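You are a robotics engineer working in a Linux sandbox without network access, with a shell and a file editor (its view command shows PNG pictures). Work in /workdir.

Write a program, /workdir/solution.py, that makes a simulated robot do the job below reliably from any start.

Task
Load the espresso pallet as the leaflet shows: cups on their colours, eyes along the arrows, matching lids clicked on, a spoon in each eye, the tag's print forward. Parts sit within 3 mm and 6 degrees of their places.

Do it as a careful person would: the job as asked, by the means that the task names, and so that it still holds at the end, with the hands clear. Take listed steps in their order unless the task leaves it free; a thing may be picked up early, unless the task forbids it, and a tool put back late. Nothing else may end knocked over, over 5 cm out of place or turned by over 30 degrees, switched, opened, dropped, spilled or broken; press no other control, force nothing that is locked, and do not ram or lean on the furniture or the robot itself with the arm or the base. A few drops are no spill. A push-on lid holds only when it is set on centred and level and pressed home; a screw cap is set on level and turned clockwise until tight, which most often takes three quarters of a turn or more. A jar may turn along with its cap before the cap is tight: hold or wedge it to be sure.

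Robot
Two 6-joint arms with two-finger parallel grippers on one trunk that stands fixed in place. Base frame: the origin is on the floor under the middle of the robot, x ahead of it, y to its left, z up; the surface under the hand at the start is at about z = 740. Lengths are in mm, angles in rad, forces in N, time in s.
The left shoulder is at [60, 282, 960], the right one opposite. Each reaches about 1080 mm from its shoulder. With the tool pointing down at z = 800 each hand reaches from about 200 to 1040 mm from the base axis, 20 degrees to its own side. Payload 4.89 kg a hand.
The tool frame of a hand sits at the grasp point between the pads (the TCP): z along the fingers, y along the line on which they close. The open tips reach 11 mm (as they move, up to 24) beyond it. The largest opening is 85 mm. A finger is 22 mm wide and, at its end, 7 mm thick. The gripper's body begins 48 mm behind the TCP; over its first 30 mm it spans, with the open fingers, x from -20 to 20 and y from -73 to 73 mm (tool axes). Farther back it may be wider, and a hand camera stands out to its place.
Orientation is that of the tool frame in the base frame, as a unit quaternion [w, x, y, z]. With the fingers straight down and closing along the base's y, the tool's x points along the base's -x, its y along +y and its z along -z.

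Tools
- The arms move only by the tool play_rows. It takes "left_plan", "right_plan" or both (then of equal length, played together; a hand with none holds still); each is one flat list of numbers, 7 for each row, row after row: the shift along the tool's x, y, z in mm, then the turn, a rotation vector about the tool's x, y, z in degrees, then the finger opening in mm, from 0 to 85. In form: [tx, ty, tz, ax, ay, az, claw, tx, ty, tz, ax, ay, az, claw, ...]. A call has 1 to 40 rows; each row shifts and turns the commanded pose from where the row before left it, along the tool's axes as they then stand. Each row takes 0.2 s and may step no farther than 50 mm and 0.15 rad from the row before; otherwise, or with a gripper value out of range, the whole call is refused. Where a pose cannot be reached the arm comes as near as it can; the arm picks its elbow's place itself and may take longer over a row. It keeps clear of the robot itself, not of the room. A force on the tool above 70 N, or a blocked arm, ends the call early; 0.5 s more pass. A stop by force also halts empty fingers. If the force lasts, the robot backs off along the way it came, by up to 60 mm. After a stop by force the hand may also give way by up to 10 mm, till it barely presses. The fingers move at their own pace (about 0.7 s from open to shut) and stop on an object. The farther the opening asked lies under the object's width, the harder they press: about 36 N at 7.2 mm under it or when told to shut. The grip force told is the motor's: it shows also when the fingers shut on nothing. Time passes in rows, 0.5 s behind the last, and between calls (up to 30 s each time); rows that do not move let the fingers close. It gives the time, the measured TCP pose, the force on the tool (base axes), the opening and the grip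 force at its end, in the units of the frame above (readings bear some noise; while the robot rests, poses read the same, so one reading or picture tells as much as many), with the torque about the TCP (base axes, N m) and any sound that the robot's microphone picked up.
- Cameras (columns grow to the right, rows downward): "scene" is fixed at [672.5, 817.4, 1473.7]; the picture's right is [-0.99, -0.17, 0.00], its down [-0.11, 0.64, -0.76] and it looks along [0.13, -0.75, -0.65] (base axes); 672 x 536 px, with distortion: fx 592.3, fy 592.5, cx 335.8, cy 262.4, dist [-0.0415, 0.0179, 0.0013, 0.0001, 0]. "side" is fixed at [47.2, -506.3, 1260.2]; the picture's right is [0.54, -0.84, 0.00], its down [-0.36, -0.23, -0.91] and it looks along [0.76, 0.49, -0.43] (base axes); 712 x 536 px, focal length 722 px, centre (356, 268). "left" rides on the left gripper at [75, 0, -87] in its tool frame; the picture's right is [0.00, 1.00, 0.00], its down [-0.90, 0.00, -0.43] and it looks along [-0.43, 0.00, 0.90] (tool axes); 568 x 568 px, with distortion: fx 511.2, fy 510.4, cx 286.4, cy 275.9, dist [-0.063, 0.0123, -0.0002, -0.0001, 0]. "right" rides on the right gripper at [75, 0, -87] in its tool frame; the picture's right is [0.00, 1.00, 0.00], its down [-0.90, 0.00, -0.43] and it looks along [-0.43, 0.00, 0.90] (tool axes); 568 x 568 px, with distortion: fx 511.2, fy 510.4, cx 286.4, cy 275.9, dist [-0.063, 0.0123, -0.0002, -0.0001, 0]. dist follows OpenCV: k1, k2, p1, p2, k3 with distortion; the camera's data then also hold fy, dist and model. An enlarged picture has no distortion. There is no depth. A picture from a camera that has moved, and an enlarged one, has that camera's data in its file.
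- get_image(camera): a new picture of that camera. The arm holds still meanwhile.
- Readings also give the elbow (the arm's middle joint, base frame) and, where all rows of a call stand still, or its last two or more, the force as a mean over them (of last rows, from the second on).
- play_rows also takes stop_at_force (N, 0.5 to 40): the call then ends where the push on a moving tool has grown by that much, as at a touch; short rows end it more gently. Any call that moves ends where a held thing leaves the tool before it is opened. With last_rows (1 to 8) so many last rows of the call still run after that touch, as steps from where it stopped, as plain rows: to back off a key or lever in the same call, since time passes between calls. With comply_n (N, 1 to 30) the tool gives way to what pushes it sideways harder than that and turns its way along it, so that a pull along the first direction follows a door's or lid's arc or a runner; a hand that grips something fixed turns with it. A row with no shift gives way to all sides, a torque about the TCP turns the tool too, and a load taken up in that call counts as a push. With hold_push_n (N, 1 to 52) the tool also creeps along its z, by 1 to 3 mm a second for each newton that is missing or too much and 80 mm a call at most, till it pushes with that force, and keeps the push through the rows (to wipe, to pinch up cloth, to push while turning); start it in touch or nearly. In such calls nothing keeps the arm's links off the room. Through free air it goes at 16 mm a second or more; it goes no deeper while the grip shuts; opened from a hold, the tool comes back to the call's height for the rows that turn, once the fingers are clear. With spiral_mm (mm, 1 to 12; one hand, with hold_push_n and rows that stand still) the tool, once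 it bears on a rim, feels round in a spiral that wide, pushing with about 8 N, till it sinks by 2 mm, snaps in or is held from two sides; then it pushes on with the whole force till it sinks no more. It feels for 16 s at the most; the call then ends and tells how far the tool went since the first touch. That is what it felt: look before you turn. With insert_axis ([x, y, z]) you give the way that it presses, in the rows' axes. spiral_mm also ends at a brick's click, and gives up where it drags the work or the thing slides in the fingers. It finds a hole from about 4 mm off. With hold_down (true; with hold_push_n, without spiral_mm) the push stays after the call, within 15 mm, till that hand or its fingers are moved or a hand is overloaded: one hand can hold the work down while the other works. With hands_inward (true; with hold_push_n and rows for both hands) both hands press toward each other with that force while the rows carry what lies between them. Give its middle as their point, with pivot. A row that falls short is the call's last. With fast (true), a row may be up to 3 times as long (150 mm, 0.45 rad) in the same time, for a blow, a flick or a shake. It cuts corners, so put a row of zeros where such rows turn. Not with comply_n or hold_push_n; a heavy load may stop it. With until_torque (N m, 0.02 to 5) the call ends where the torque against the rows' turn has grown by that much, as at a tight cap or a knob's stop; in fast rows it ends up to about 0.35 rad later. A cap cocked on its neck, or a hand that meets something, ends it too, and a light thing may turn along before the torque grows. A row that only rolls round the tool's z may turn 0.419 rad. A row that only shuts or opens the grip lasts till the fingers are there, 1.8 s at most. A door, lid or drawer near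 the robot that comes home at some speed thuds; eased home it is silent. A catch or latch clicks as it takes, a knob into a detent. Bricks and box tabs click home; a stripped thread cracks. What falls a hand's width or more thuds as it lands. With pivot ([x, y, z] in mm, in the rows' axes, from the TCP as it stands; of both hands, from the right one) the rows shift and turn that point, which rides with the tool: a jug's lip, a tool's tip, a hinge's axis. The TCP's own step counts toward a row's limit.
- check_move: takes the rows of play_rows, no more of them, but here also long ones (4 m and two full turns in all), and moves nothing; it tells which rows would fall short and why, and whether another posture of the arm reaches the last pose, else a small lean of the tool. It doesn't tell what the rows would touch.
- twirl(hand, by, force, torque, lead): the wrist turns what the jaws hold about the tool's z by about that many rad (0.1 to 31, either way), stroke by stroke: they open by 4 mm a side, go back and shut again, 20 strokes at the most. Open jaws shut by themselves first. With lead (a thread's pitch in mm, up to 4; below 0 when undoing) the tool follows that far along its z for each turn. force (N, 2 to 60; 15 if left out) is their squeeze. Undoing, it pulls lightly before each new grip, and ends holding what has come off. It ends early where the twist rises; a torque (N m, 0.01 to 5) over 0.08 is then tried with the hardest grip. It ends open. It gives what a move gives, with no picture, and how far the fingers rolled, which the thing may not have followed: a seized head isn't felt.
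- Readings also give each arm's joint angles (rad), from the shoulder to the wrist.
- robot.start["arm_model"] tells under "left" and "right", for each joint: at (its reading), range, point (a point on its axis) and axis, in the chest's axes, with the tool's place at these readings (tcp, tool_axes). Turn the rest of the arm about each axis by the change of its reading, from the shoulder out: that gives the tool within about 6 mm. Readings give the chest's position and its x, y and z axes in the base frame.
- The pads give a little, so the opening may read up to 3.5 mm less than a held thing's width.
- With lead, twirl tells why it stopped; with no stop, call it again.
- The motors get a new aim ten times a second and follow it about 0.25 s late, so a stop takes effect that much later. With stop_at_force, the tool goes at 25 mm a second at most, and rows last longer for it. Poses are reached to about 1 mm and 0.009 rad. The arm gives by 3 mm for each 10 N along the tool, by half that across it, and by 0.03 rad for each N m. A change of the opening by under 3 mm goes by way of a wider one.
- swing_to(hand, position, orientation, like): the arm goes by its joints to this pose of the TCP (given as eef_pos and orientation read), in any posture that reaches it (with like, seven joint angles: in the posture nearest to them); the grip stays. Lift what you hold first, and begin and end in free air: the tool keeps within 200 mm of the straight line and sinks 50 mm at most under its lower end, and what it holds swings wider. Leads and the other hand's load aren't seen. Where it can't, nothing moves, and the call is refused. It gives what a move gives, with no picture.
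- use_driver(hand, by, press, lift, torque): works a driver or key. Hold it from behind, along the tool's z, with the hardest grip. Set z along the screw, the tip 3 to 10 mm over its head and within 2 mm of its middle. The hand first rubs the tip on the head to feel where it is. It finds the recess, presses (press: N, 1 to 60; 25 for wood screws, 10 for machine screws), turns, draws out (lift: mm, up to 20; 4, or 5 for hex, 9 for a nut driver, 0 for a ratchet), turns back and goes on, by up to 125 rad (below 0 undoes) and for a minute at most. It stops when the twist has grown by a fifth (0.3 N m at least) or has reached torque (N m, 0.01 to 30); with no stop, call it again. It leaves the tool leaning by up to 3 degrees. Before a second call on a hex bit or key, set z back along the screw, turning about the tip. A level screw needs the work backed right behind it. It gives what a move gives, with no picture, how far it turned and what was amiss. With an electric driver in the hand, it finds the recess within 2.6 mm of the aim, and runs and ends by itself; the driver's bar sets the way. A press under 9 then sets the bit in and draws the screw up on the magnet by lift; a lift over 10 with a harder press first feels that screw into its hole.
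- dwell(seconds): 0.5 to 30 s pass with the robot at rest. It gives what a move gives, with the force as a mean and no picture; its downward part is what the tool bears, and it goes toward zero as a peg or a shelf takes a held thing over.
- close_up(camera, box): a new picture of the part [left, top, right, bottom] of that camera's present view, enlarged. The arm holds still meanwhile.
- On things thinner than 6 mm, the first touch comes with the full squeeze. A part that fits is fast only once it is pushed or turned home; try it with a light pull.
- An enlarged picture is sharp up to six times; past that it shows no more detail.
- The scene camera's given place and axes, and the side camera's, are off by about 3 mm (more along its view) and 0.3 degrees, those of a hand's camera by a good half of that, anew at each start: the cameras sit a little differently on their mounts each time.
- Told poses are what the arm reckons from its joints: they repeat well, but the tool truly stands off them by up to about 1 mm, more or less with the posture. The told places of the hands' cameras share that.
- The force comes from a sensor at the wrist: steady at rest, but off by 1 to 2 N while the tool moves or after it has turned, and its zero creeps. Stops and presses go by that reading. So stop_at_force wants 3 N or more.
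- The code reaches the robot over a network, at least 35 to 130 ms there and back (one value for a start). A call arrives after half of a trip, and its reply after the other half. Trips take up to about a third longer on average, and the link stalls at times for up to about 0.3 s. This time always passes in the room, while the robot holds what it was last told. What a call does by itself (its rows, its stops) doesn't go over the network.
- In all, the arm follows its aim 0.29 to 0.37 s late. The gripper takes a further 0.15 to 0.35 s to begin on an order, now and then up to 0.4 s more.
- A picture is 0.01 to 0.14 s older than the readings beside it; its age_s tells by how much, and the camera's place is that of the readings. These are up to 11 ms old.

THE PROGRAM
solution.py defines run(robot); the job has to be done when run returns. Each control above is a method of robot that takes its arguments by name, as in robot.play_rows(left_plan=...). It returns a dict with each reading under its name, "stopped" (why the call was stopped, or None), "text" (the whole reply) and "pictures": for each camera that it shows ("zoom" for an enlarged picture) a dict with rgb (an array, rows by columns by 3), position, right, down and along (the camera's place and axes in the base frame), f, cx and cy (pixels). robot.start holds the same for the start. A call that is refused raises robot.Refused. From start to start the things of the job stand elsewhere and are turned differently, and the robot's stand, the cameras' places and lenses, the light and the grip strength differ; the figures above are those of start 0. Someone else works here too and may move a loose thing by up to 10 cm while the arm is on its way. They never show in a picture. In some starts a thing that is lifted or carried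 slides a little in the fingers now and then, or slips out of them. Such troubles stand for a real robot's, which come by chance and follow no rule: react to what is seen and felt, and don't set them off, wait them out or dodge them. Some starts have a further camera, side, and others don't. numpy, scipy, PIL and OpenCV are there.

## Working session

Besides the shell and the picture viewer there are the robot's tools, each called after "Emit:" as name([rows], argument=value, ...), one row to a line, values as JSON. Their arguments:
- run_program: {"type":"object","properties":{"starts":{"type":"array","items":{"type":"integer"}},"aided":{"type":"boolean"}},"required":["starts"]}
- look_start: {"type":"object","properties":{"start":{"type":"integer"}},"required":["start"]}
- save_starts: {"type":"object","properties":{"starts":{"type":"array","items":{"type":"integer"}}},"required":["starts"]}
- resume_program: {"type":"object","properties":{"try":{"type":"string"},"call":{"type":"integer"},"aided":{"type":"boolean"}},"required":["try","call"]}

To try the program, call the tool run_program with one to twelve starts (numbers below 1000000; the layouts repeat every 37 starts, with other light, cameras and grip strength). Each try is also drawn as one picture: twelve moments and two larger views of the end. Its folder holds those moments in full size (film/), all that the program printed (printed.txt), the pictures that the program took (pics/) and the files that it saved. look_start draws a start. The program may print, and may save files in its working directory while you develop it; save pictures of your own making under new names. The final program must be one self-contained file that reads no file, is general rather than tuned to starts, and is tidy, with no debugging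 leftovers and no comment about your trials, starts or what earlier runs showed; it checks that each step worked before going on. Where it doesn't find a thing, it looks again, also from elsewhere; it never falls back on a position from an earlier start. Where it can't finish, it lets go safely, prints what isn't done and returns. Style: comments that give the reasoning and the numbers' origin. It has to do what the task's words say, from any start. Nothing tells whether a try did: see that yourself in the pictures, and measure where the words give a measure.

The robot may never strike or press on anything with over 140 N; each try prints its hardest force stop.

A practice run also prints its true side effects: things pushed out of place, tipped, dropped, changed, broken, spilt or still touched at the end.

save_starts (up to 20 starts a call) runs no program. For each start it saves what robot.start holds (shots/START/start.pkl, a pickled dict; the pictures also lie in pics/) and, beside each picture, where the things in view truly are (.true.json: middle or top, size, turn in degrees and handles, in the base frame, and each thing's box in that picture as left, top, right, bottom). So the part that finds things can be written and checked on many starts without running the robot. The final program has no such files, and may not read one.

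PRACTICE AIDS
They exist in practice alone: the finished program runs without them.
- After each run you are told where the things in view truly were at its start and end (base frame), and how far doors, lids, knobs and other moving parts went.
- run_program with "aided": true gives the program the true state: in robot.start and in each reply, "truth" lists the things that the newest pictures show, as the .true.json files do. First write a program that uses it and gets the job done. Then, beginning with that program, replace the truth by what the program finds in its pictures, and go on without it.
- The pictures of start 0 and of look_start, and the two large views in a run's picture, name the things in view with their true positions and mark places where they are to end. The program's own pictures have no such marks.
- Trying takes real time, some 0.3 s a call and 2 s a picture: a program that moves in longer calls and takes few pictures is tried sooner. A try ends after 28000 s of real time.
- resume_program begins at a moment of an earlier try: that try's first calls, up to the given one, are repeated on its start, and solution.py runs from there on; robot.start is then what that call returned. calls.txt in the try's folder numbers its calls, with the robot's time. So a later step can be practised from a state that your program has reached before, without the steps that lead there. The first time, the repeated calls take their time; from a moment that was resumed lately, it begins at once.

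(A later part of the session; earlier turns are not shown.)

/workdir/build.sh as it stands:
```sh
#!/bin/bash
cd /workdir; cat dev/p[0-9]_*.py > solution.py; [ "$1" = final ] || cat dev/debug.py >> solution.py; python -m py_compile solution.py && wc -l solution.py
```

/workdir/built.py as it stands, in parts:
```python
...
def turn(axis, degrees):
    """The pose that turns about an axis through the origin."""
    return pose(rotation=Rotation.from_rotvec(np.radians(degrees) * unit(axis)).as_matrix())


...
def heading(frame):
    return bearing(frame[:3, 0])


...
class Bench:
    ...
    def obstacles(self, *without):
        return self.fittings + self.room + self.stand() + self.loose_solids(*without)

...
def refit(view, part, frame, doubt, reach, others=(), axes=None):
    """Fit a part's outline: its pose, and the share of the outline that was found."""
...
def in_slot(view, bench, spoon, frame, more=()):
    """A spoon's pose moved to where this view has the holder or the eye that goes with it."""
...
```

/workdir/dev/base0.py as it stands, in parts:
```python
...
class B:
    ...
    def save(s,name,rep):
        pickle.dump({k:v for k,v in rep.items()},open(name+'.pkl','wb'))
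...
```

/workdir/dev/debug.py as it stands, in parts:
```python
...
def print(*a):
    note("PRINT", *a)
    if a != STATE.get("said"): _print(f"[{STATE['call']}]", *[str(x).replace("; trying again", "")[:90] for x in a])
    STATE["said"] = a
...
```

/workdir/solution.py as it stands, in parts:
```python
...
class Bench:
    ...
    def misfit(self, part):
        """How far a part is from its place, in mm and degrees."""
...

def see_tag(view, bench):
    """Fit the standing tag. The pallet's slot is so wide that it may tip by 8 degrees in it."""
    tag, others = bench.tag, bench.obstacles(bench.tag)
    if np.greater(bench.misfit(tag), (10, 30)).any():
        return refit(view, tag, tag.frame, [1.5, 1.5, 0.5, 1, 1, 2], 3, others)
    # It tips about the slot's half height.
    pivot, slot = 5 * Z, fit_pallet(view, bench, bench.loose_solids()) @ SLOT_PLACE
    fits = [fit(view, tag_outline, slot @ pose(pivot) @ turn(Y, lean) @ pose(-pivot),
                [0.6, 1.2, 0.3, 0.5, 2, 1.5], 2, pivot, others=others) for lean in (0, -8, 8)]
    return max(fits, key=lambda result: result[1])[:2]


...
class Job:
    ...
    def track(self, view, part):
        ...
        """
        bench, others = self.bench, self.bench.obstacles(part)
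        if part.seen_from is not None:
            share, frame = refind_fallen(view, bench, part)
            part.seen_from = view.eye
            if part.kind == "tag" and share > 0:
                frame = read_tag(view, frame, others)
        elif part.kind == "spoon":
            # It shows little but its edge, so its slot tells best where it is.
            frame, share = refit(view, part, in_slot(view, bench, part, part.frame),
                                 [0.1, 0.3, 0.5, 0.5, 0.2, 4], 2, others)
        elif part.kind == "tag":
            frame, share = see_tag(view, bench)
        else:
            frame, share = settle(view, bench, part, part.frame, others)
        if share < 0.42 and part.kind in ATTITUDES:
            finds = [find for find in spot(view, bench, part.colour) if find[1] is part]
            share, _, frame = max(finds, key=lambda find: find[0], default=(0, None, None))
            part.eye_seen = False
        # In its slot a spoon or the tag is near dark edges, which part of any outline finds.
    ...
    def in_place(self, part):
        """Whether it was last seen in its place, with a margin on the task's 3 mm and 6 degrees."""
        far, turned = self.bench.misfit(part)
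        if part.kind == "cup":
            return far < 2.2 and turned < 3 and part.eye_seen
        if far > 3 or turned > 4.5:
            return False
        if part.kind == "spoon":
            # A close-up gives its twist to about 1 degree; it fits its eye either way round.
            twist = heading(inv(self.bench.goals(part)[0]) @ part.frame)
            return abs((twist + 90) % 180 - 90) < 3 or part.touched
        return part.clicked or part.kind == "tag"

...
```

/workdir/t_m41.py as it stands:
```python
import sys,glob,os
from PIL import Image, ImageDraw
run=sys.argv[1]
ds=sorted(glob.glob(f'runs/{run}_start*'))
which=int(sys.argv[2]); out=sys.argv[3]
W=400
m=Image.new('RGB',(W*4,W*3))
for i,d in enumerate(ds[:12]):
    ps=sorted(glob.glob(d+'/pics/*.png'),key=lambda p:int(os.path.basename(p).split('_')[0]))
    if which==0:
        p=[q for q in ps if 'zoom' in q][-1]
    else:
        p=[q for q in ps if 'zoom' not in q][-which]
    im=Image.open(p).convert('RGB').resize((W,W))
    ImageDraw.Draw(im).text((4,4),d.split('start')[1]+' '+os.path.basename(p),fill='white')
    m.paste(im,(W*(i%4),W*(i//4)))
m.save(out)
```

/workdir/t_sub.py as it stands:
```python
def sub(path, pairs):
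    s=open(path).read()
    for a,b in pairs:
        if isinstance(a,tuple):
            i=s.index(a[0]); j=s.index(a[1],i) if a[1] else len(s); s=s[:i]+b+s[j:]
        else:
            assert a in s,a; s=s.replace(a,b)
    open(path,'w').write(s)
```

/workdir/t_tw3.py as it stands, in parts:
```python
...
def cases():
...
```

View /workdir/v/a.png

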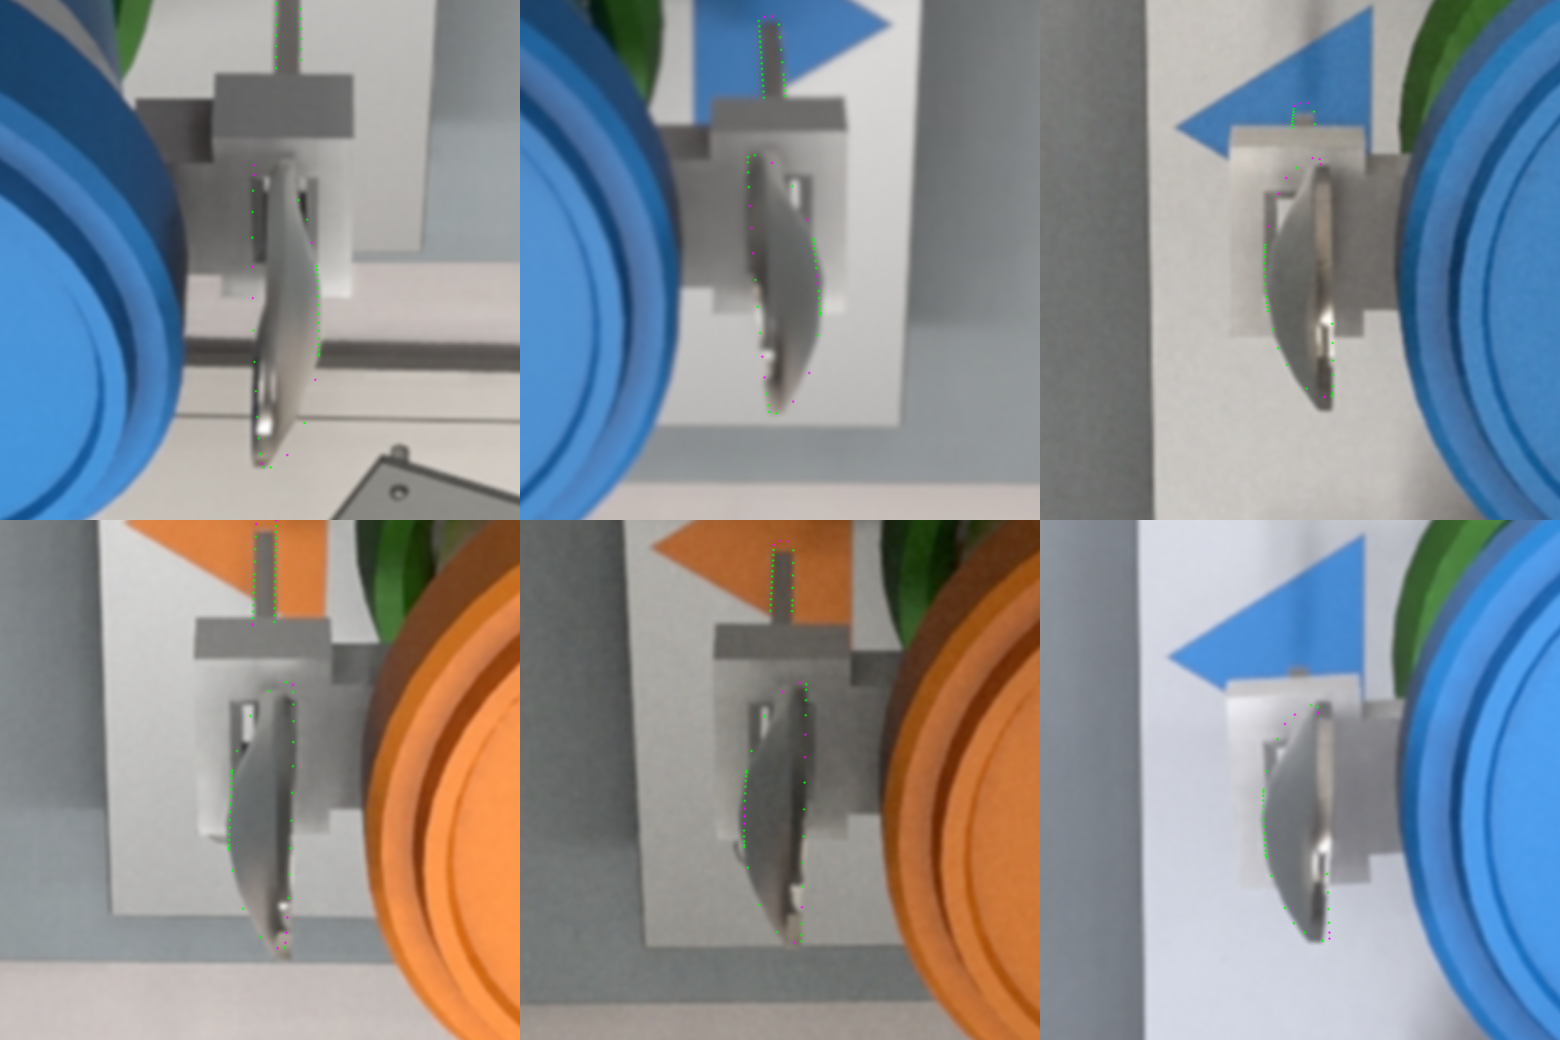

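```bash
cd /workdir && export OMP_NUM_THREADS=1 OPENBLAS_NUM_THREADS=1 && cat > t_tw4.py <<'EOF'
from t_tw3 import *
rows=[]
T=(0,-5,5,-8,8)
for view,b,s,w,run,c in cases():
    others=b.obstacles(s); start=in_slot(view,b,s,s.frame)
    r=[]
    for t in T:
        f,sh=refit(view,s,start@turn(Z,t),[0.1,0.3,0.5,0.5,0.2,4],2,others); r.append(((heading(f)+90)%180-90,sh))
    rows.append((w,r,run,c))
pickle.dump(rows,open('v/tw4.pkl','wb'))
w=np.array([r[0] for r in rows]); R=np.array([r[1] for r in rows])
def rep(name,e):
    print(name,'rms %.2f max %.1f'%(np.sqrt(((e-w)**2).mean()),np.abs(e-w).max()),'missed(true>=4)',int(((abs(w)>=4)&(abs(e)<3)).sum()),'of',int((abs(w)>=4).sum()),'false(true<=2)',int(((abs(w)<=2)&(abs(e)>=3)).sum()),'of',int((abs(w)<=2).sum()))
rep('single',R[:,0,0])
i=np.arange(len(w))
rep('best3',R[i,R[:,:3,1].argmax(1),0])
rep('best5',R[i,R[:,:,1].argmax(1),0])
for m in (0.02,0.04):
    k=np.where(R[:,:3,1]>=R[:,:3,1].max(1,keepdims=True)-m,abs(R[:,:3,0]),-1).argmax(1); rep('worst within %.2f'%m,R[i,k,0])
EOF
timeout 550 python t_tw4.py
```

```text
single rms 1.16 max 7.4 missed(true>=4) 1 of 4 false(true<=2) 2 of 132
best3 rms 1.31 max 4.5 missed(true>=4) 0 of 4 false(true<=2) 4 of 132
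best5 rms 1.45 max 4.6 missed(true>=4) 0 of 4 false(true<=2) 5 of 132
worst within 0.02 rms 1.38 max 4.3 missed(true>=4) 0 of 4 false(true<=2) 4 of 132
worst within 0.04 rms 1.40 max 4.3 missed(true>=4) 0 of 4 false(true<=2) 5 of 132
```

```bash
cd /workdir && rm -rf dev_bak5 && cp -r dev dev_bak5 && grep -ln "def see_tag" dev/p*.py && grep -ln "It shows little but its edge" dev/p*.py && python - <<'EOF'
from t_sub import sub
import glob
f1=[f for f in sorted(glob.glob('dev/p[0-9]_*.py')) if 'def see_tag' in open(f).read()][0]
f2=[f for f in sorted(glob.glob('dev/p[0-9]_*.py')) if 'It shows little but its edge' in open(f).read()][0]
sub(f2,[('''            # It shows little but its edge, so its slot tells best where it is.
            frame, share = refit(view, part, in_slot(view, bench, part, part.frame),
                                 [0.1, 0.3, 0.5, 0.5, 0.2, 4], 2, others)
''','''            frame, share = see_spoon(view, bench, part)
''')])
sub(f1,[('''def see_tag(view, bench):
''','''def see_spoon(view, bench, spoon):
    """Fit a standing spoon. It shows little but its edge, so its slot tells best where it is."""
    start, others = in_slot(view, bench, spoon, spoon.frame), bench.obstacles(spoon)
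    # In an eye the slot's edge runs along the bowl's rim and may pass for it. A twist of 5 degrees
    # parts the two by 0.8 mm at the bowl's ends, so the fit begins from there as well.
    twists = (0, -5, 5) if bench.misfit(spoon)[0] < 10 else (0,)
    fits = [refit(view, spoon, start @ turn(Z, twist), [0.1, 0.3, 0.5, 0.5, 0.2, 4], 2, others)
            for twist in twists]
    return max(fits, key=lambda result: result[1])


def see_tag(view, bench):
''')])
s=open(f2).read()
s=s.replace("# A close-up gives its twist to about 1 degree; it fits its eye either way round.","# A close-up gives its twist to 1 or 2 degrees; it fits its eye either way round.")
open(f2,'w').write(s)
# two blank lines before every section heading
fs=sorted(glob.glob('dev/p[0-9]_*.py'))
for i,f in enumerate(fs):
    s=open(f).read().strip('\n')+'\n'
    open(f,'w').write(('\n\n' if i else '')+s)
EOF
./build.sh final && awk 'length>100' solution.py; diff final_v1.py solution.py; python -m pyflakes solution.py 2>/dev/null; export OMP_NUM_THREADS=1; python - <<'EOF'
from t_tw3 import *
for view,b,s,w,run,c in cases():
    f,sh=see_spoon(view,b,s); print(run,w,(heading(f)+90)%180-90,sh); break
EOF
cp solution.py final_v2.py
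```

```text
dev/p4_finding.py
dev/p6_acting.py
2519 solution.py
810a811
> 
1122a1124,1134
> def see_spoon(view, bench, spoon):
>     """Fit a standing spoon. It shows little but its edge, so its slot tells best where it is."""
>     start, others = in_slot(view, bench, spoon, spoon.frame), bench.obstacles(spoon)
>     # In an eye the slot's edge runs along the bowl's rim and may pass for it. A twist of 5 degrees
>     # parts the two by 0.8 mm at the bowl's ends, so the fit begins from there as well.
>     twists = (0, -5, 5) if bench.misfit(spoon)[0] < 10 else (0,)
>     fits = [refit(view, spoon, start @ turn(Z, twist), [0.1, 0.3, 0.5, 0.5, 0.2, 4], 2, others)
>             for twist in twists]
>     return max(fits, key=lambda result: result[1])
> 
> 
1267a1280
> 
1740a1754
> 
2001,2003c2015
<             # It shows little but its edge, so its slot tells best where it is.
<             frame, share = refit(view, part, in_slot(view, bench, part, part.frame),
<                                  [0.1, 0.3, 0.5, 0.5, 0.2, 4], 2, others)
---
>             frame, share = see_spoon(view, bench, part)
2410c2422
<             # A close-up gives its twist to about 1 degree; it fits its eye either way round.
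---
>             # A close-up gives its twist to 1 or 2 degrees; it fits its eye either way round.
041_start242 -5 -4.775253720407818 0.8877419233322144
```

Emit:
run_program(starts=[248,249,250,251,252,253,254,255,256,257,258,279])

```text
start 248: the program ran to its end; ended at 487 s after 279 calls; force stops 0; side effects: none; picture: runs/042_start248/film.png
truly, at the start (base frame, mm): espresso cup middle [675.0, 78.0, 771.0], turned -127.0 degrees; tasting spoon middle [765.0, -165.0, 787.0], turned -90.0 degrees; espresso cup middle [979.0, 268.0, 779.0], turned 123.0 degrees; tasting spoon middle [765.0, -215.0, 787.0], turned -90.0 degrees; espresso cup middle [791.0, 291.0, 779.0], turned -77.0 degrees; tasting spoon middle [765.0, -265.0, 787.0], turned -90.0 degrees; espresso cup middle [910.0, 133.0, 779.0], turned -15.0 degrees; tasting spoon middle [765.0, -315.0, 787.0], turned -90.0 degrees; batch tag middle [750.0, 185.0, 766.0], turned -90.0 degrees; espresso lid middle [926.0, -348.0, 755.0], turned -49.0 degrees; espresso lid middle [747.0, -381.0, 753.0], turned -121.0 degrees; espresso lid middle [928.0, -223.0, 755.0], turned -173.0 degrees; espresso lid middle [679.0, -190.0, 747.0], turned 28.0 degrees
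truly, at the end (base frame, mm): espresso cup middle [922.0, 19.0, 799.0], turned 90.0 degrees; tasting spoon middle [922.0, 49.0, 809.0], turned 90.0 degrees; espresso cup middle [921.0, -88.0, 799.0], turned -91.0 degrees; tasting spoon middle [832.0, 48.0, 809.0], turned 91.0 degrees; espresso cup middle [832.0, 18.0, 799.0], turned 90.0 degrees; tasting spoon middle [920.0, -117.0, 809.0], turned -90.0 degrees; espresso cup middle [831.0, -88.0, 799.0], turned -90.0 degrees; tasting spoon middle [831.0, -117.0, 809.0], turned -89.0 degrees; batch tag middle [770.0, -35.0, 786.0], turned -90.0 degrees; espresso lid middle [922.0, 10.0, 829.0], turned -4.0 degrees; espresso lid middle [921.0, -79.0, 829.0], turned -30.0 degrees; espresso lid middle [832.0, 10.0, 829.0], turned -142.0 degrees; espresso lid middle [831.0, -80.0, 829.0], turned 28.0 degrees

start 249: the program ran to its end; ended at 585 s after 308 calls; force stops 0; side effects: none; picture: runs/042_start249/film.png
truly, at the start (base frame, mm): espresso cup middle [609.0, 235.0, 771.0], turned 123.0 degrees; tasting spoon middle [715.0, -15.0, 787.0], turned -90.0 degrees; espresso cup middle [898.0, 430.0, 779.0], turned -72.0 degrees; tasting spoon middle [715.0, -65.0, 787.0], turned -90.0 degrees; espresso cup middle [628.0, 129.0, 771.0], turned -154.0 degrees; tasting spoon middle [715.0, -115.0, 787.0], turned -90.0 degrees; espresso cup middle [775.0, 301.0, 779.0], turned 34.0 degrees; tasting spoon middle [715.0, -165.0, 787.0], turned -90.0 degrees; batch tag middle [700.0, 335.0, 766.0], turned -90.0 degrees; espresso lid middle [921.0, -160.0, 755.0], turned -117.0 degrees; espresso lid middle [779.0, -233.0, 753.0], turned -142.0 degrees; espresso lid middle [778.0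, -109.0, 755.0], turned -171.0 degrees; espresso lid middle [639.0, -269.0, 747.0], turned 41.0 degrees; espresso pallet middle [815.0, 115.0, 765.0], turned -90.0 degrees; cup set board middle [800.0, 115.0, 768.0], turned -90.0 degrees
truly, at the end (base frame, mm): espresso cup middle [871.0, 168.0, 799.0], turned 90.0 degrees; tasting spoon middle [870.0, 197.0, 809.0], turned 90.0 degrees; espresso cup middle [872.0, 60.0, 799.0], turned -89.0 degrees; tasting spoon middle [780.0, 197.0, 809.0], turned 89.0 degrees; espresso cup middle [781.0, 168.0, 799.0], turned 91.0 degrees; tasting spoon middle [872.0, 31.0, 809.0], turned -88.0 degrees; espresso cup middle [782.0, 61.0, 799.0], turned -91.0 degrees; tasting spoon middle [781.0, 32.0, 809.0], turned -91.0 degrees; batch tag middle [721.0, 116.0, 786.0], turned -90.0 degrees; espresso lid middle [871.0, 159.0, 829.0], turned -87.0 degrees; espresso lid middle [872.0, 69.0, 829.0], turned -24.0 degrees; espresso lid middle [781.0, 159.0, 829.0], turned -171.0 degrees; espresso lid middle [782.0, 70.0, 829.0], turned 70.0 degrees

start 250: the program ran to its end; ended at 546 s after 299 calls; force stops 0; side effects: none; picture: runs/042_start250/film.png
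truly, at the start (base frame, mm): espresso cup middle [633.0, 104.0, 771.0], turned -86.0 degrees; tasting spoon middle [715.0, -115.0, 787.0], turned -90.0 degrees; espresso cup middle [633.0, 246.0, 771.0], turned 145.0 degrees; tasting spoon middle [715.0, -165.0, 787.0], turned -90.0 degrees; espresso cup middle [743.0, 324.0, 779.0], turned 148.0 degrees; tasting spoon middle [715.0, -215.0, 787.0], turned -90.0 degrees; espresso cup middle [882.0, 216.0, 779.0], turned 97.0 degrees; tasting spoon middle [715.0, -265.0, 787.0], turned -90.0 degrees; batch tag middle [700.0, 235.0, 766.0], turned -90.0 degrees; espresso lid middle [606.0, -19.0, 747.0], turned 34.0 degrees; espresso lid middle [891.0, -331.0, 753.0], turned -10.0 degrees; espresso lid middle [717.0, -340.0, 752.0], turned 4.0 degrees; espresso lid middle [635.0, -124.0, 751.0], turned 155.0 degrees; espresso pallet middle [815.0, 15.0, 765.0], turned -90.0 degrees; cup set board middle [800.0, 15.0, 768.0], turned -90.0 degrees
truly, at the end (base frame, mm): espresso cup middle [871.0, 68.0, 799.0], turned 90.0 degrees; tasting spoon middle [871.0, 98.0, 809.0], turned 91.0 degrees; espresso cup middle [870.0, -39.0, 799.0], turned -90.0 degrees; tasting spoon middle [781.0, 97.0, 809.0], turned 87.0 degrees; espresso cup middle [781.0, 67.0, 799.0], turned 89.0 degrees; tasting spoon middle [871.0, -69.0, 809.0], turned -91.0 degrees; espresso cup middle [780.0, -39.0, 799.0], turned -89.0 degrees; tasting spoon middle [781.0, -69.0, 809.0], turned -89.0 degrees; batch tag middle [720.0, 15.0, 786.0], turned -90.0 degrees; espresso lid middle [870.0, 59.0, 829.0], turned 64.0 degrees; espresso lid middle [870.0, -30.0, 829.0], turned 80.0 degrees; espresso lid middle [780.0, 59.0, 829.0], turned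 79.0 degrees; espresso lid middle [780.0, -30.0, 829.0], turned 157.0 degrees

start 251: the program ran to its end; ended at 549 s after 299 calls; force stops 0; side effects: none; picture: runs/042_start251/film.png
truly, at the start (base frame, mm): espresso cup middle [705.0, -103.0, 779.0], turned 174.0 degrees; tasting spoon middle [765.0, -165.0, 787.0], turned -90.0 degrees; espresso cup middle [1072.0, 311.0, 771.0], turned -50.0 degrees; tasting spoon middle [765.0, -215.0, 787.0], turned -90.0 degrees; espresso cup middle [736.0, 291.0, 779.0], turned 99.0 degrees; tasting spoon middle [765.0, -265.0, 787.0], turned -90.0 degrees; espresso cup middle [907.0, 302.0, 779.0], turned 74.0 degrees; tasting spoon middle [765.0, -315.0, 787.0], turned -90.0 degrees; batch tag middle [750.0, 185.0, 766.0], turned -90.0 degrees; espresso lid middle [856.0, -290.0, 755.0], turned 125.0 degrees; espresso lid middle [675.0, -279.0, 747.0], turned -13.0 degrees; espresso lid middle [849.0, -197.0, 755.0], turned -3.0 degrees; espresso lid middle [731.0, -378.0, 752.0], turned -84.0 degrees; espresso pallet middle [865.0, -35.0, 765.0], turned -90.0 degrees; cup set board middle [850.0, -35.0, 768.0], turned -90.0 degrees
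truly, at the end (base frame, mm): espresso cup middle [920.0, 18.0, 799.0], turned 90.0 degrees; tasting spoon middle [921.0, 47.0, 809.0], turned 89.0 degrees; espresso cup middle [921.0, -88.0, 799.0], turned -90.0 degrees; tasting spoon middle [833.0, 48.0, 809.0], turned 90.0 degrees; espresso cup middle [832.0, 18.0, 799.0], turned 90.0 degrees; tasting spoon middle [921.0, -118.0, 809.0], turned -90.0 degrees; espresso cup middle [831.0, -88.0, 799.0], turned -90.0 degrees; tasting spoon middle [831.0, -118.0, 809.0], turned -90.0 degrees; batch tag middle [770.0, -34.0, 786.0], turned -90.0 degrees; espresso lid middle [920.0, 9.0, 829.0], turned 95.0 degrees; espresso lid middle [921.0, -80.0, 829.0], turned 17.0 degrees; espresso lid middle [832.0, 10.0, 829.0], turned 16.0 degrees; espresso lid middle [831.0, -80.0, 829.0], turned -100.0 degrees
red lid: it lies otherwise than it seemed; trying again
red lid: it lies otherwise than it seemed; trying again
yellow spoon: it slipped out as it was lifted; trying again

start 252: the program ran to its end; ended at 532 s after 279 calls; force stops 0; side effects: none; picture: runs/042_start252/film.png
truly, at the start (base frame, mm): espresso cup middle [626.0, 275.0, 771.0], turned -52.0 degrees; tasting spoon middle [715.0, -115.0, 787.0], turned -90.0 degrees; espresso cup middle [793.0, 435.0, 771.0], turned 50.0 degrees; tasting spoon middle [715.0, -165.0, 787.0], turned -90.0 degrees; espresso cup middle [996.0, 360.0, 760.0], turned 94.0 degrees; tasting spoon middle [715.0, -215.0, 787.0], turned -90.0 degrees; espresso cup middle [918.0, 205.0, 779.0], turned 55.0 degrees; tasting spoon middle [715.0, -265.0, 787.0], turned -90.0 degrees; batch tag middle [700.0, 235.0, 766.0], turned -90.0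 degrees; espresso lid middle [909.0, -303.0, 755.0], turned 30.0 degrees; espresso lid middle [661.0, -143.0, 755.0], turned 93.0 degrees; espresso lid middle [890.0, -150.0, 755.0], turned -90.0 degrees; espresso lid middle [645.0, -283.0, 752.0], turned -90.0 degrees
truly, at the end (base frame, mm): espresso cup middle [871.0, 69.0, 799.0], turned 90.0 degrees; tasting spoon middle [871.0, 98.0, 809.0], turned 89.0 degrees; espresso cup middle [871.0, -40.0, 799.0], turned -90.0 degrees; tasting spoon middle [781.0, 97.0, 809.0], turned 90.0 degrees; espresso cup middle [780.0, 68.0, 799.0], turned 90.0 degrees; tasting spoon middle [871.0, -70.0, 809.0], turned -90.0 degrees; espresso cup middle [780.0, -38.0, 799.0], turned -90.0 degrees; tasting spoon middle [780.0, -67.0, 809.0], turned -91.0 degrees; batch tag middle [720.0, 15.0, 786.0], turned -90.0 degrees; espresso lid middle [871.0, 60.0, 829.0], turned 60.0 degrees; espresso lid middle [871.0, -31.0, 829.0], turned 109.0 degrees; espresso lid middle [780.0, 59.0, 829.0], turned -45.0 degrees; espresso lid middle [780.0, -29.0, 829.0], turned -76.0 degrees

start 253: the program ran to its end; ended at 847 s after 422 calls; force stops 0; side effects: none; picture: runs/042_start253/film.png
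truly, at the start (base frame, mm): espresso cup middle [959.0, 300.0, 771.0], turned -30.0 degrees; tasting spoon middle [715.0, -215.0, 787.0], turned -90.0 degrees; espresso cup middle [623.0, 97.0, 771.0], turned 66.0 degrees; tasting spoon middle [715.0, -265.0, 787.0], turned -90.0 degrees; espresso cup middle [780.0, 248.0, 779.0], turned 106.0 degrees; tasting spoon middle [715.0, -315.0, 787.0], turned -90.0 degrees; espresso cup middle [887.0, 101.0, 779.0], turned 121.0 degrees; tasting spoon middle [715.0, -365.0, 787.0], turned -90.0 degrees; batch tag middle [700.0, 135.0, 766.0], turned -90.0 degrees; espresso lid middle [951.0, -344.0, 753.0], turned 95.0 degrees; espresso lid middle [860.0, -279.0, 755.0], turned 102.0 degrees; espresso lid middle [924.0, -476.0, 747.0], turned 174.0 degrees; espresso lid middle [600.0, -201.0, 747.0], turned -28.0 degrees
truly, at the end (base frame, mm): espresso cup middle [870.0, -31.0, 799.0], turned 90.0 degrees; tasting spoon middle [870.0, -1.0, 809.0], turned 88.0 degrees; espresso cup middle [871.0, -138.0, 799.0], turned -90.0 degrees; tasting spoon middle [779.0, -2.0, 809.0], turned 90.0 degrees; espresso cup middle [780.0, -32.0, 799.0], turned 92.0 degrees; tasting spoon middle [871.0, -168.0, 809.0], turned 90.0 degrees; espresso cup middle [780.0, -138.0, 799.0], turned -90.0 degrees; tasting spoon middle [780.0, -167.0, 809.0], turned -89.0 degrees; batch tag middle [720.0, -85.0, 786.0], turned -90.0 degrees; espresso lid middle [870.0, -40.0, 829.0], turned 108.0 degrees; espresso lid middle [871.0, -129.0, 829.0], turned 117.0 degrees; espresso lid middle [780.0, -40.0, 829.0], turned -154.0 degrees; espresso lid middle [780.0, -129.0, 829.0], turned -28.0 degrees
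red spoon: it slipped out as it was lifted; trying again
red spoon: it slipped out as it was lifted; trying again
orange spoon: stopped in row 11 (right hand): the held thing left the tool; the commanded pose is now the measured one; trying again
orange spoon: the fingers missed it; trying again
orange spoon: the fingers missed it; trying again

start 254: the program ran to its end; ended at 483 s after 265 calls; force stops 0; side effects: none; picture: runs/042_start254/film.png
truly, at the start (base frame, mm): espresso cup middle [771.0, 180.0, 779.0], turned -180.0 degrees; tasting spoon middle [715.0, -115.0, 787.0], turned -90.0 degrees; espresso cup middle [629.0, 99.0, 771.0], turned 114.0 degrees; tasting spoon middle [715.0, -165.0, 787.0], turned -90.0 degrees; espresso cup middle [810.0, 334.0, 779.0], turned -162.0 degrees; tasting spoon middle [715.0, -215.0, 787.0], turned -90.0 degrees; espresso cup middle [897.0, 219.0, 779.0], turned 99.0 degrees; tasting spoon middle [715.0, -265.0, 787.0], turned -90.0 degrees; batch tag middle [700.0, 235.0, 766.0], turned -90.0 degrees; espresso lid middle [812.0, -264.0, 755.0], turned -85.0 degrees; espresso lid middle [675.0, -380.0, 747.0], turned 93.0 degrees; espresso lid middle [774.0, -390.0, 747.0], turned 95.0 degrees; espresso lid middle [618.0, -217.0, 747.0], turned 120.0 degrees; espresso pallet middle [815.0, 15.0, 765.0], turned -90.0 degrees; cup set board middle [800.0, 15.0, 768.0], turned -90.0 degrees
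truly, at the end (base frame, mm): espresso cup middle [870.0, 68.0, 799.0], turned 90.0 degrees; tasting spoon middle [870.0, 97.0, 809.0], turned 90.0 degrees; espresso cup middle [870.0, -39.0, 799.0], turned -90.0 degrees; tasting spoon middle [781.0, 96.0, 809.0], turned 89.0 degrees; espresso cup middle [780.0, 68.0, 799.0], turned 89.0 degrees; tasting spoon middle [871.0, -69.0, 809.0], turned -91.0 degrees; espresso cup middle [780.0, -39.0, 799.0], turned -89.0 degrees; tasting spoon middle [781.0, -69.0, 809.0], turned -89.0 degrees; batch tag middle [720.0, 15.0, 786.0], turned -90.0 degrees; espresso lid middle [870.0, 60.0, 829.0], turned -85.0 degrees; espresso lid middle [870.0, -31.0, 829.0], turned 138.0 degrees; espresso lid middle [780.0, 59.0, 829.0], turned 139.0 degrees; espresso lid middle [780.0, -31.0, 829.0], turned 137.0 degrees

start 255: the program ran to its end; ended at 507 s after 272 calls; force stops 0; side effects: none; picture: runs/042_start255/film.png
truly, at the start (base frame, mm): espresso cup middle [666.0, 422.0, 779.0], turned -171.0 degrees; tasting spoon middle [715.0, -15.0, 787.0], turned -90.0 degrees; espresso cup middle [927.0, 430.0, 779.0], turned 12.0 degrees; tasting spoon middle [715.0, -65.0, 787.0], turned -90.0 degrees; espresso cup middle [760.0, 500.0, 771.0], turned -178.0 degrees; tasting spoon middle [715.0, -115.0, 787.0], turned -90.0 degrees; espresso cup middle [773.0, 366.0, 779.0], turned 22.0 degrees; tasting spoon middle [715.0, -165.0, 787.0], turned -90.0 degrees; batch tag middle [700.0, 335.0, 766.0], turned -90.0 degrees; espresso lid middle [795.0, -301.0, 747.0], turned 74.0 degrees; espresso lid middle [783.0, -82.0, 755.0], turned -94.0 degrees; espresso lid middle [911.0, -46.0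, 755.0], turned -113.0 degrees; espresso lid middle [654.0, -170.0, 754.0], turned 174.0 degrees; espresso pallet middle [815.0, 115.0, 765.0], turned -90.0 degrees; cup set board middle [800.0, 115.0, 768.0], turned -90.0 degrees
truly, at the end (base frame, mm): espresso cup middle [870.0, 169.0, 799.0], turned 91.0 degrees; tasting spoon middle [870.0, 198.0, 809.0], turned 90.0 degrees; espresso cup middle [870.0, 62.0, 799.0], turned -89.0 degrees; tasting spoon middle [780.0, 197.0, 809.0], turned 90.0 degrees; espresso cup middle [780.0, 168.0, 799.0], turned 90.0 degrees; tasting spoon middle [870.0, 32.0, 809.0], turned -89.0 degrees; espresso cup middle [780.0, 61.0, 799.0], turned -90.0 degrees; tasting spoon middle [780.0, 32.0, 809.0], turned -91.0 degrees; batch tag middle [719.0, 115.0, 786.0], turned -90.0 degrees; espresso lid middle [870.0, 160.0, 829.0], turned 122.0 degrees; espresso lid middle [870.0, 70.0, 829.0], turned -93.0 degrees; espresso lid middle [780.0, 159.0, 829.0], turned -114.0 degrees; espresso lid middle [780.0, 70.0, 829.0], turned 113.0 degrees

start 256: the program ran to its end; ended at 502 s after 271 calls; force stops 0; side effects: none; picture: runs/042_start256/film.png
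truly, at the start (base frame, mm): espresso cup middle [830.0, 201.0, 779.0], turned 108.0 degrees; tasting spoon middle [715.0, -115.0, 787.0], turned -90.0 degrees; espresso cup middle [1067.0, 328.0, 771.0], turned -115.0 degrees; tasting spoon middle [715.0, -165.0, 787.0], turned -90.0 degrees; espresso cup middle [627.0, 325.0, 771.0], turned -172.0 degrees; tasting spoon middle [715.0, -215.0, 787.0], turned -90.0 degrees; espresso cup middle [800.0, 301.0, 779.0], turned 4.0 degrees; tasting spoon middle [715.0, -265.0, 787.0], turned -90.0 degrees; batch tag middle [700.0, 235.0, 766.0], turned -90.0 degrees; espresso lid middle [758.0, -377.0, 747.0], turned 157.0 degrees; espresso lid middle [785.0, -182.0, 755.0], turned -5.0 degrees; espresso lid middle [949.0, -283.0, 753.0], turned 44.0 degrees; espresso lid middle [606.0, -229.0, 747.0], turned -132.0 degrees; espresso pallet middle [815.0, 15.0, 765.0], turned -90.0 degrees; cup set board middle [800.0, 15.0, 768.0], turned -90.0 degrees
truly, at the end (base frame, mm): espresso cup middle [871.0, 68.0, 799.0], turned 91.0 degrees; tasting spoon middle [871.0, 97.0, 809.0], turned 90.0 degrees; espresso cup middle [872.0, -38.0, 799.0], turned -91.0 degrees; tasting spoon middle [781.0, 97.0, 809.0], turned 88.0 degrees; espresso cup middle [781.0, 68.0, 799.0], turned 90.0 degrees; tasting spoon middle [871.0, -68.0, 809.0], turned -91.0 degrees; espresso cup middle [781.0, -37.0, 799.0], turned -89.0 degrees; tasting spoon middle [781.0, -66.0, 809.0], turned -90.0 degrees; batch tag middle [720.0, 15.0, 786.0], turned -90.0 degrees; espresso lid middle [871.0, 60.0, 829.0], turned -157.0 degrees; espresso lid middle [872.0, -29.0, 829.0], turned 9.0 degrees; espresso lid middle [781.0, 59.0, 829.0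], turned 89.0 degrees; espresso lid middle [780.0, -29.0, 829.0], turned -115.0 degrees

start 257: the program ran to its end; ended at 489 s after 276 calls; force stops 0; side effects: none; picture: runs/042_start257/film.png
truly, at the start (base frame, mm): espresso cup middle [881.0, 291.0, 771.0], turned 76.0 degrees; tasting spoon middle [765.0, -215.0, 787.0], turned -90.0 degrees; espresso cup middle [671.0, -33.0, 771.0], turned 108.0 degrees; tasting spoon middle [765.0, -265.0, 787.0], turned -90.0 degrees; espresso cup middle [855.0, 167.0, 779.0], turned 92.0 degrees; tasting spoon middle [765.0, -315.0, 787.0], turned -90.0 degrees; espresso cup middle [1023.0, 263.0, 771.0], turned 158.0 degrees; tasting spoon middle [765.0, -365.0, 787.0], turned -90.0 degrees; batch tag middle [750.0, 135.0, 766.0], turned -90.0 degrees; espresso lid middle [1002.0, -368.0, 753.0], turned -133.0 degrees; espresso lid middle [890.0, -362.0, 755.0], turned 145.0 degrees; espresso lid middle [940.0, -250.0, 755.0], turned -90.0 degrees; espresso lid middle [759.0, -434.0, 752.0], turned 144.0 degrees
truly, at the end (base frame, mm): espresso cup middle [922.0, -32.0, 799.0], turned 89.0 degrees; tasting spoon middle [922.0, -2.0, 809.0], turned 88.0 degrees; espresso cup middle [921.0, -138.0, 799.0], turned -89.0 degrees; tasting spoon middle [833.0, -1.0, 809.0], turned 90.0 degrees; espresso cup middle [832.0, -30.0, 799.0], turned 89.0 degrees; tasting spoon middle [921.0, -167.0, 809.0], turned -91.0 degrees; espresso cup middle [831.0, -138.0, 799.0], turned -91.0 degrees; tasting spoon middle [830.0, -167.0, 809.0], turned -90.0 degrees; batch tag middle [770.0, -84.0, 786.0], turned -90.0 degrees; espresso lid middle [921.0, -40.0, 829.0], turned -92.0 degrees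; espresso lid middle [921.0, -129.0, 829.0], turned 176.0 degrees; espresso lid middle [832.0, -39.0, 829.0], turned -47.0 degrees; espresso lid middle [831.0, -130.0, 829.0], turned -141.0 degrees

start 258: the program ran to its end; ended at 467 s after 274 calls; force stops 0; side effects: none; picture: runs/042_start258/film.png
truly, at the start (base frame, mm): espresso cup middle [602.0, 61.0, 766.0], turned -96.0 degrees; tasting spoon middle [715.0, -115.0, 787.0], turned -90.0 degrees; espresso cup middle [956.0, 355.0, 771.0], turned -113.0 degrees; tasting spoon middle [715.0, -165.0, 787.0], turned -90.0 degrees; espresso cup middle [612.0, 234.0, 771.0], turned 99.0 degrees; tasting spoon middle [715.0, -215.0, 787.0], turned -90.0 degrees; espresso cup middle [779.0, 177.0, 779.0], turned 149.0 degrees; tasting spoon middle [715.0, -265.0, 787.0], turned -90.0 degrees; batch tag middle [700.0, 235.0, 766.0], turned -90.0 degrees; espresso lid middle [960.0, -243.0, 752.0], turned -87.0 degrees; espresso lid middle [832.0, -400.0, 747.0], turned -98.0 degrees; espresso lid middle [677.0, -350.0, 751.0], turned -86.0 degrees; espresso lid middle [819.0, -141.0, 755.0], turned 12.0 degrees
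truly, at the end (base frame, mm): espresso cup middle [871.0, 69.0, 799.0], turned 90.0 degrees; tasting spoon middle [870.0, 97.0, 809.0], turned 88.0 degrees; espresso cup middle [871.0, -38.0, 799.0], turned -90.0 degrees; tasting spoon middle [781.0, 98.0, 809.0], turned 89.0 degrees; espresso cup middle [781.0, 68.0, 799.0], turned 90.0 degrees; tasting spoon middle [870.0, -68.0, 809.0], turned -90.0 degrees; espresso cup middle [781.0, -38.0, 799.0], turned -90.0 degrees; tasting spoon middle [781.0, -68.0, 809.0], turned -92.0 degrees; batch tag middle [721.0, 16.0, 786.0], turned -90.0 degrees; espresso lid middle [871.0, 60.0, 829.0], turned -57.0 degrees; espresso lid middle [871.0, -30.0, 829.0], turned -53.0 degrees; espresso lid middle [781.0, 59.0, 829.0], turned -56.0 degrees; espresso lid middle [781.0, -30.0, 829.0], turned 26.0 degrees

start 279: the program ran to its end; ended at 564 s after 312 calls; force stops 0; side effects: none; picture: runs/042_start279/film.png
truly, at the start (base frame, mm): espresso cup middle [708.0, 84.0, 759.0], turned 85.0 degrees; tasting spoon middle [815.0, -215.0, 787.0], turned -90.0 degrees; espresso cup middle [856.0, 158.0, 779.0], turned -85.0 degrees; tasting spoon middle [815.0, -265.0, 787.0], turned -90.0 degrees; espresso cup middle [1006.0, 84.0, 779.0], turned 85.0 degrees; tasting spoon middle [815.0, -315.0, 787.0], turned -90.0 degrees; espresso cup middle [933.0, 294.0, 771.0], turned 29.0 degrees; tasting spoon middle [815.0, -365.0, 787.0], turned -90.0 degrees; batch tag middle [800.0, 135.0, 766.0], turned -90.0 degrees; espresso lid middle [999.0, -485.0, 747.0], turned -1.0 degrees; espresso lid middle [743.0, -246.0, 752.0], turned 40.0 degrees; espresso lid middle [795.0, -431.0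, 753.0], turned -36.0 degrees; espresso lid middle [950.0, -256.0, 755.0], turned -96.0 degrees
truly, at the end (base frame, mm): espresso cup middle [972.0, -31.0, 799.0], turned 92.0 degrees; tasting spoon middle [971.0, -2.0, 809.0], turned 90.0 degrees; espresso cup middle [971.0, -138.0, 799.0], turned -90.0 degrees; tasting spoon middle [882.0, -3.0, 809.0], turned 87.0 degrees; espresso cup middle [882.0, -32.0, 799.0], turned 89.0 degrees; tasting spoon middle [971.0, -168.0, 809.0], turned -90.0 degrees; espresso cup middle [881.0, -139.0, 799.0], turned -90.0 degrees; tasting spoon middle [881.0, -169.0, 809.0], turned -91.0 degrees; batch tag middle [820.0, -84.0, 786.0], turned -90.0 degrees; espresso lid middle [972.0, -40.0, 829.0], turned 63.0 degrees; espresso lid middle [971.0, -130.0, 829.0], turned -153.0 degrees; espresso lid middle [882.0, -41.0, 830.0], turned 53.0 degrees; espresso lid middle [881.0, -130.0, 829.0], turned -85.0 degrees
```

```bash
cd /workdir; ls runs/042_start253/pics/*.png | xargs -n1 basename | sed 's/.png//' | tr '\n' ' '; echo; echo; ls runs/042_start279/pics/*.png | xargs -n1 basename | sed 's/.png//'| tr '\n' ' '; cat t_tw3.py | head -0; python t_m41.py 042 1 v/l42.png
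```

```text
000_left 000_right 000_scene 000_side 004_left 008_right 010_right 014_left 017_left 021_right 026_left 029_left 037_left 044_left 047_left 052_right 060_right 067_right 070_right 077_right 089_right 091_right 099_right 110_right 114_left 116_left 123_left 131_left 133_left 136_left 143_left 149_left 153_right 160_right 170_right 173_right 179_right 190_right 192_right 199_right 201_zoom 207_right 212_right 216_zoom 218_right 226_right 233_right 240_right 242_zoom 248_right 253_zoom 255_right 264_right 266_right 268_right 277_right 280_right 282_right 290_right 293_right 295_right 297_right 299_right 306_right 310_zoom 316_left 325_left 327_left 330_left 336_left 340_zoom 348_right 357_right 359_right 361_right 368_right 372_zoom 380_left 389_left 391_left 393_left 400_left 404_zoom 414_right 416_zoom 422_right 427_zoom 429_right 435_right 437_zoom 443_right 447_zoom 451_left 457_left 459_zoom 466_left 469_right 471_right 

000_left 000_right 000_scene 000_side 004_left 008_right 010_right 014_left 017_left 021_right 026_left 031_right 039_right 046_right 049_right 056_right 064_right 068_left 072_right 079_right 086_right 088_right 096_right 109_right 112_right 119_right 130_right 134_left 136_left 143_left 149_left 151_left 154_left 160_left 167_left 171_right 177_right 189_right 203_right 205_right 212_right 224_right 226_right 233_right 235_zoom 244_zoom 246_right 253_right 255_zoom 260_right 264_zoom 267_right 273_right 275_zoom 281_right 286_zoom 288_right 294_right 296_zoom 303_right 307_zoom 309_right 315_right 317_zoom 324_right 328_zoom 331_left 338_left 340_zoom 347_left 350_right 352_right 
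```

View /workdir/v/l42.png

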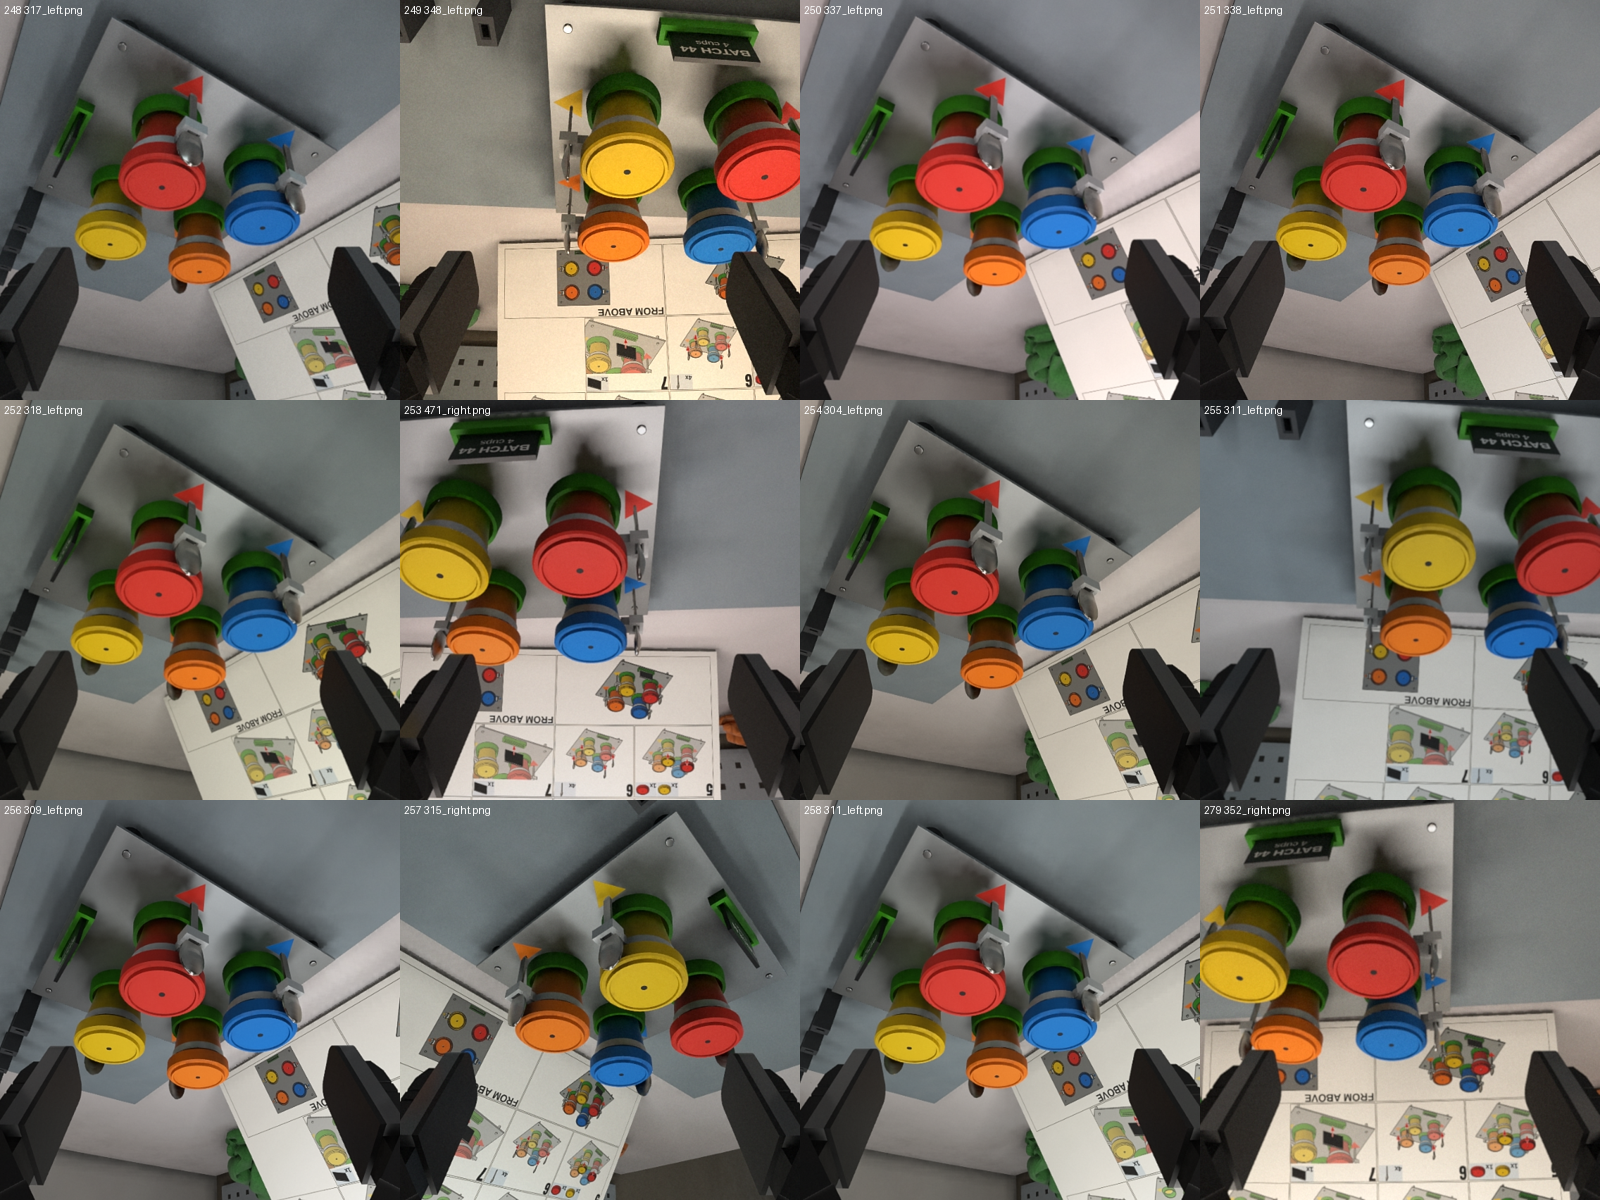

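```bash
cd /workdir && cat > t_seq.py <<'EOF'
import sys
from PIL import Image, ImageDraw
d='runs/'+sys.argv[1]+'/pics/'; n=sys.argv[3].split(','); W=int(sys.argv[4]) if len(sys.argv)>4 else 400; C=1600//W
import glob
m=Image.new('RGB',(W*C,W*((len(n)+C-1)//C)))
for i,p in enumerate(n):
    f=glob.glob(d+p+'_*.png')[0]
    im=Image.open(f).convert('RGB').resize((W,W)).point(lambda v:int(255*(v/255)**.8))
    ImageDraw.Draw(im).text((4,4),f.split('/')[-1],fill='yellow')
    m.paste(im,(W*(i%C),W*(i//C)))
m.save(sys.argv[2])
EOF
python t_seq.py 042_start253 v/s1.png 299,306,310,316,325,330,336,340,348,361,368,372,380,393,400,404,414,416,422,427 320; python t_seq.py 042_start279 v/s2.png 171,177,189,203,205,212,224,286
```

```text
(no output)
```

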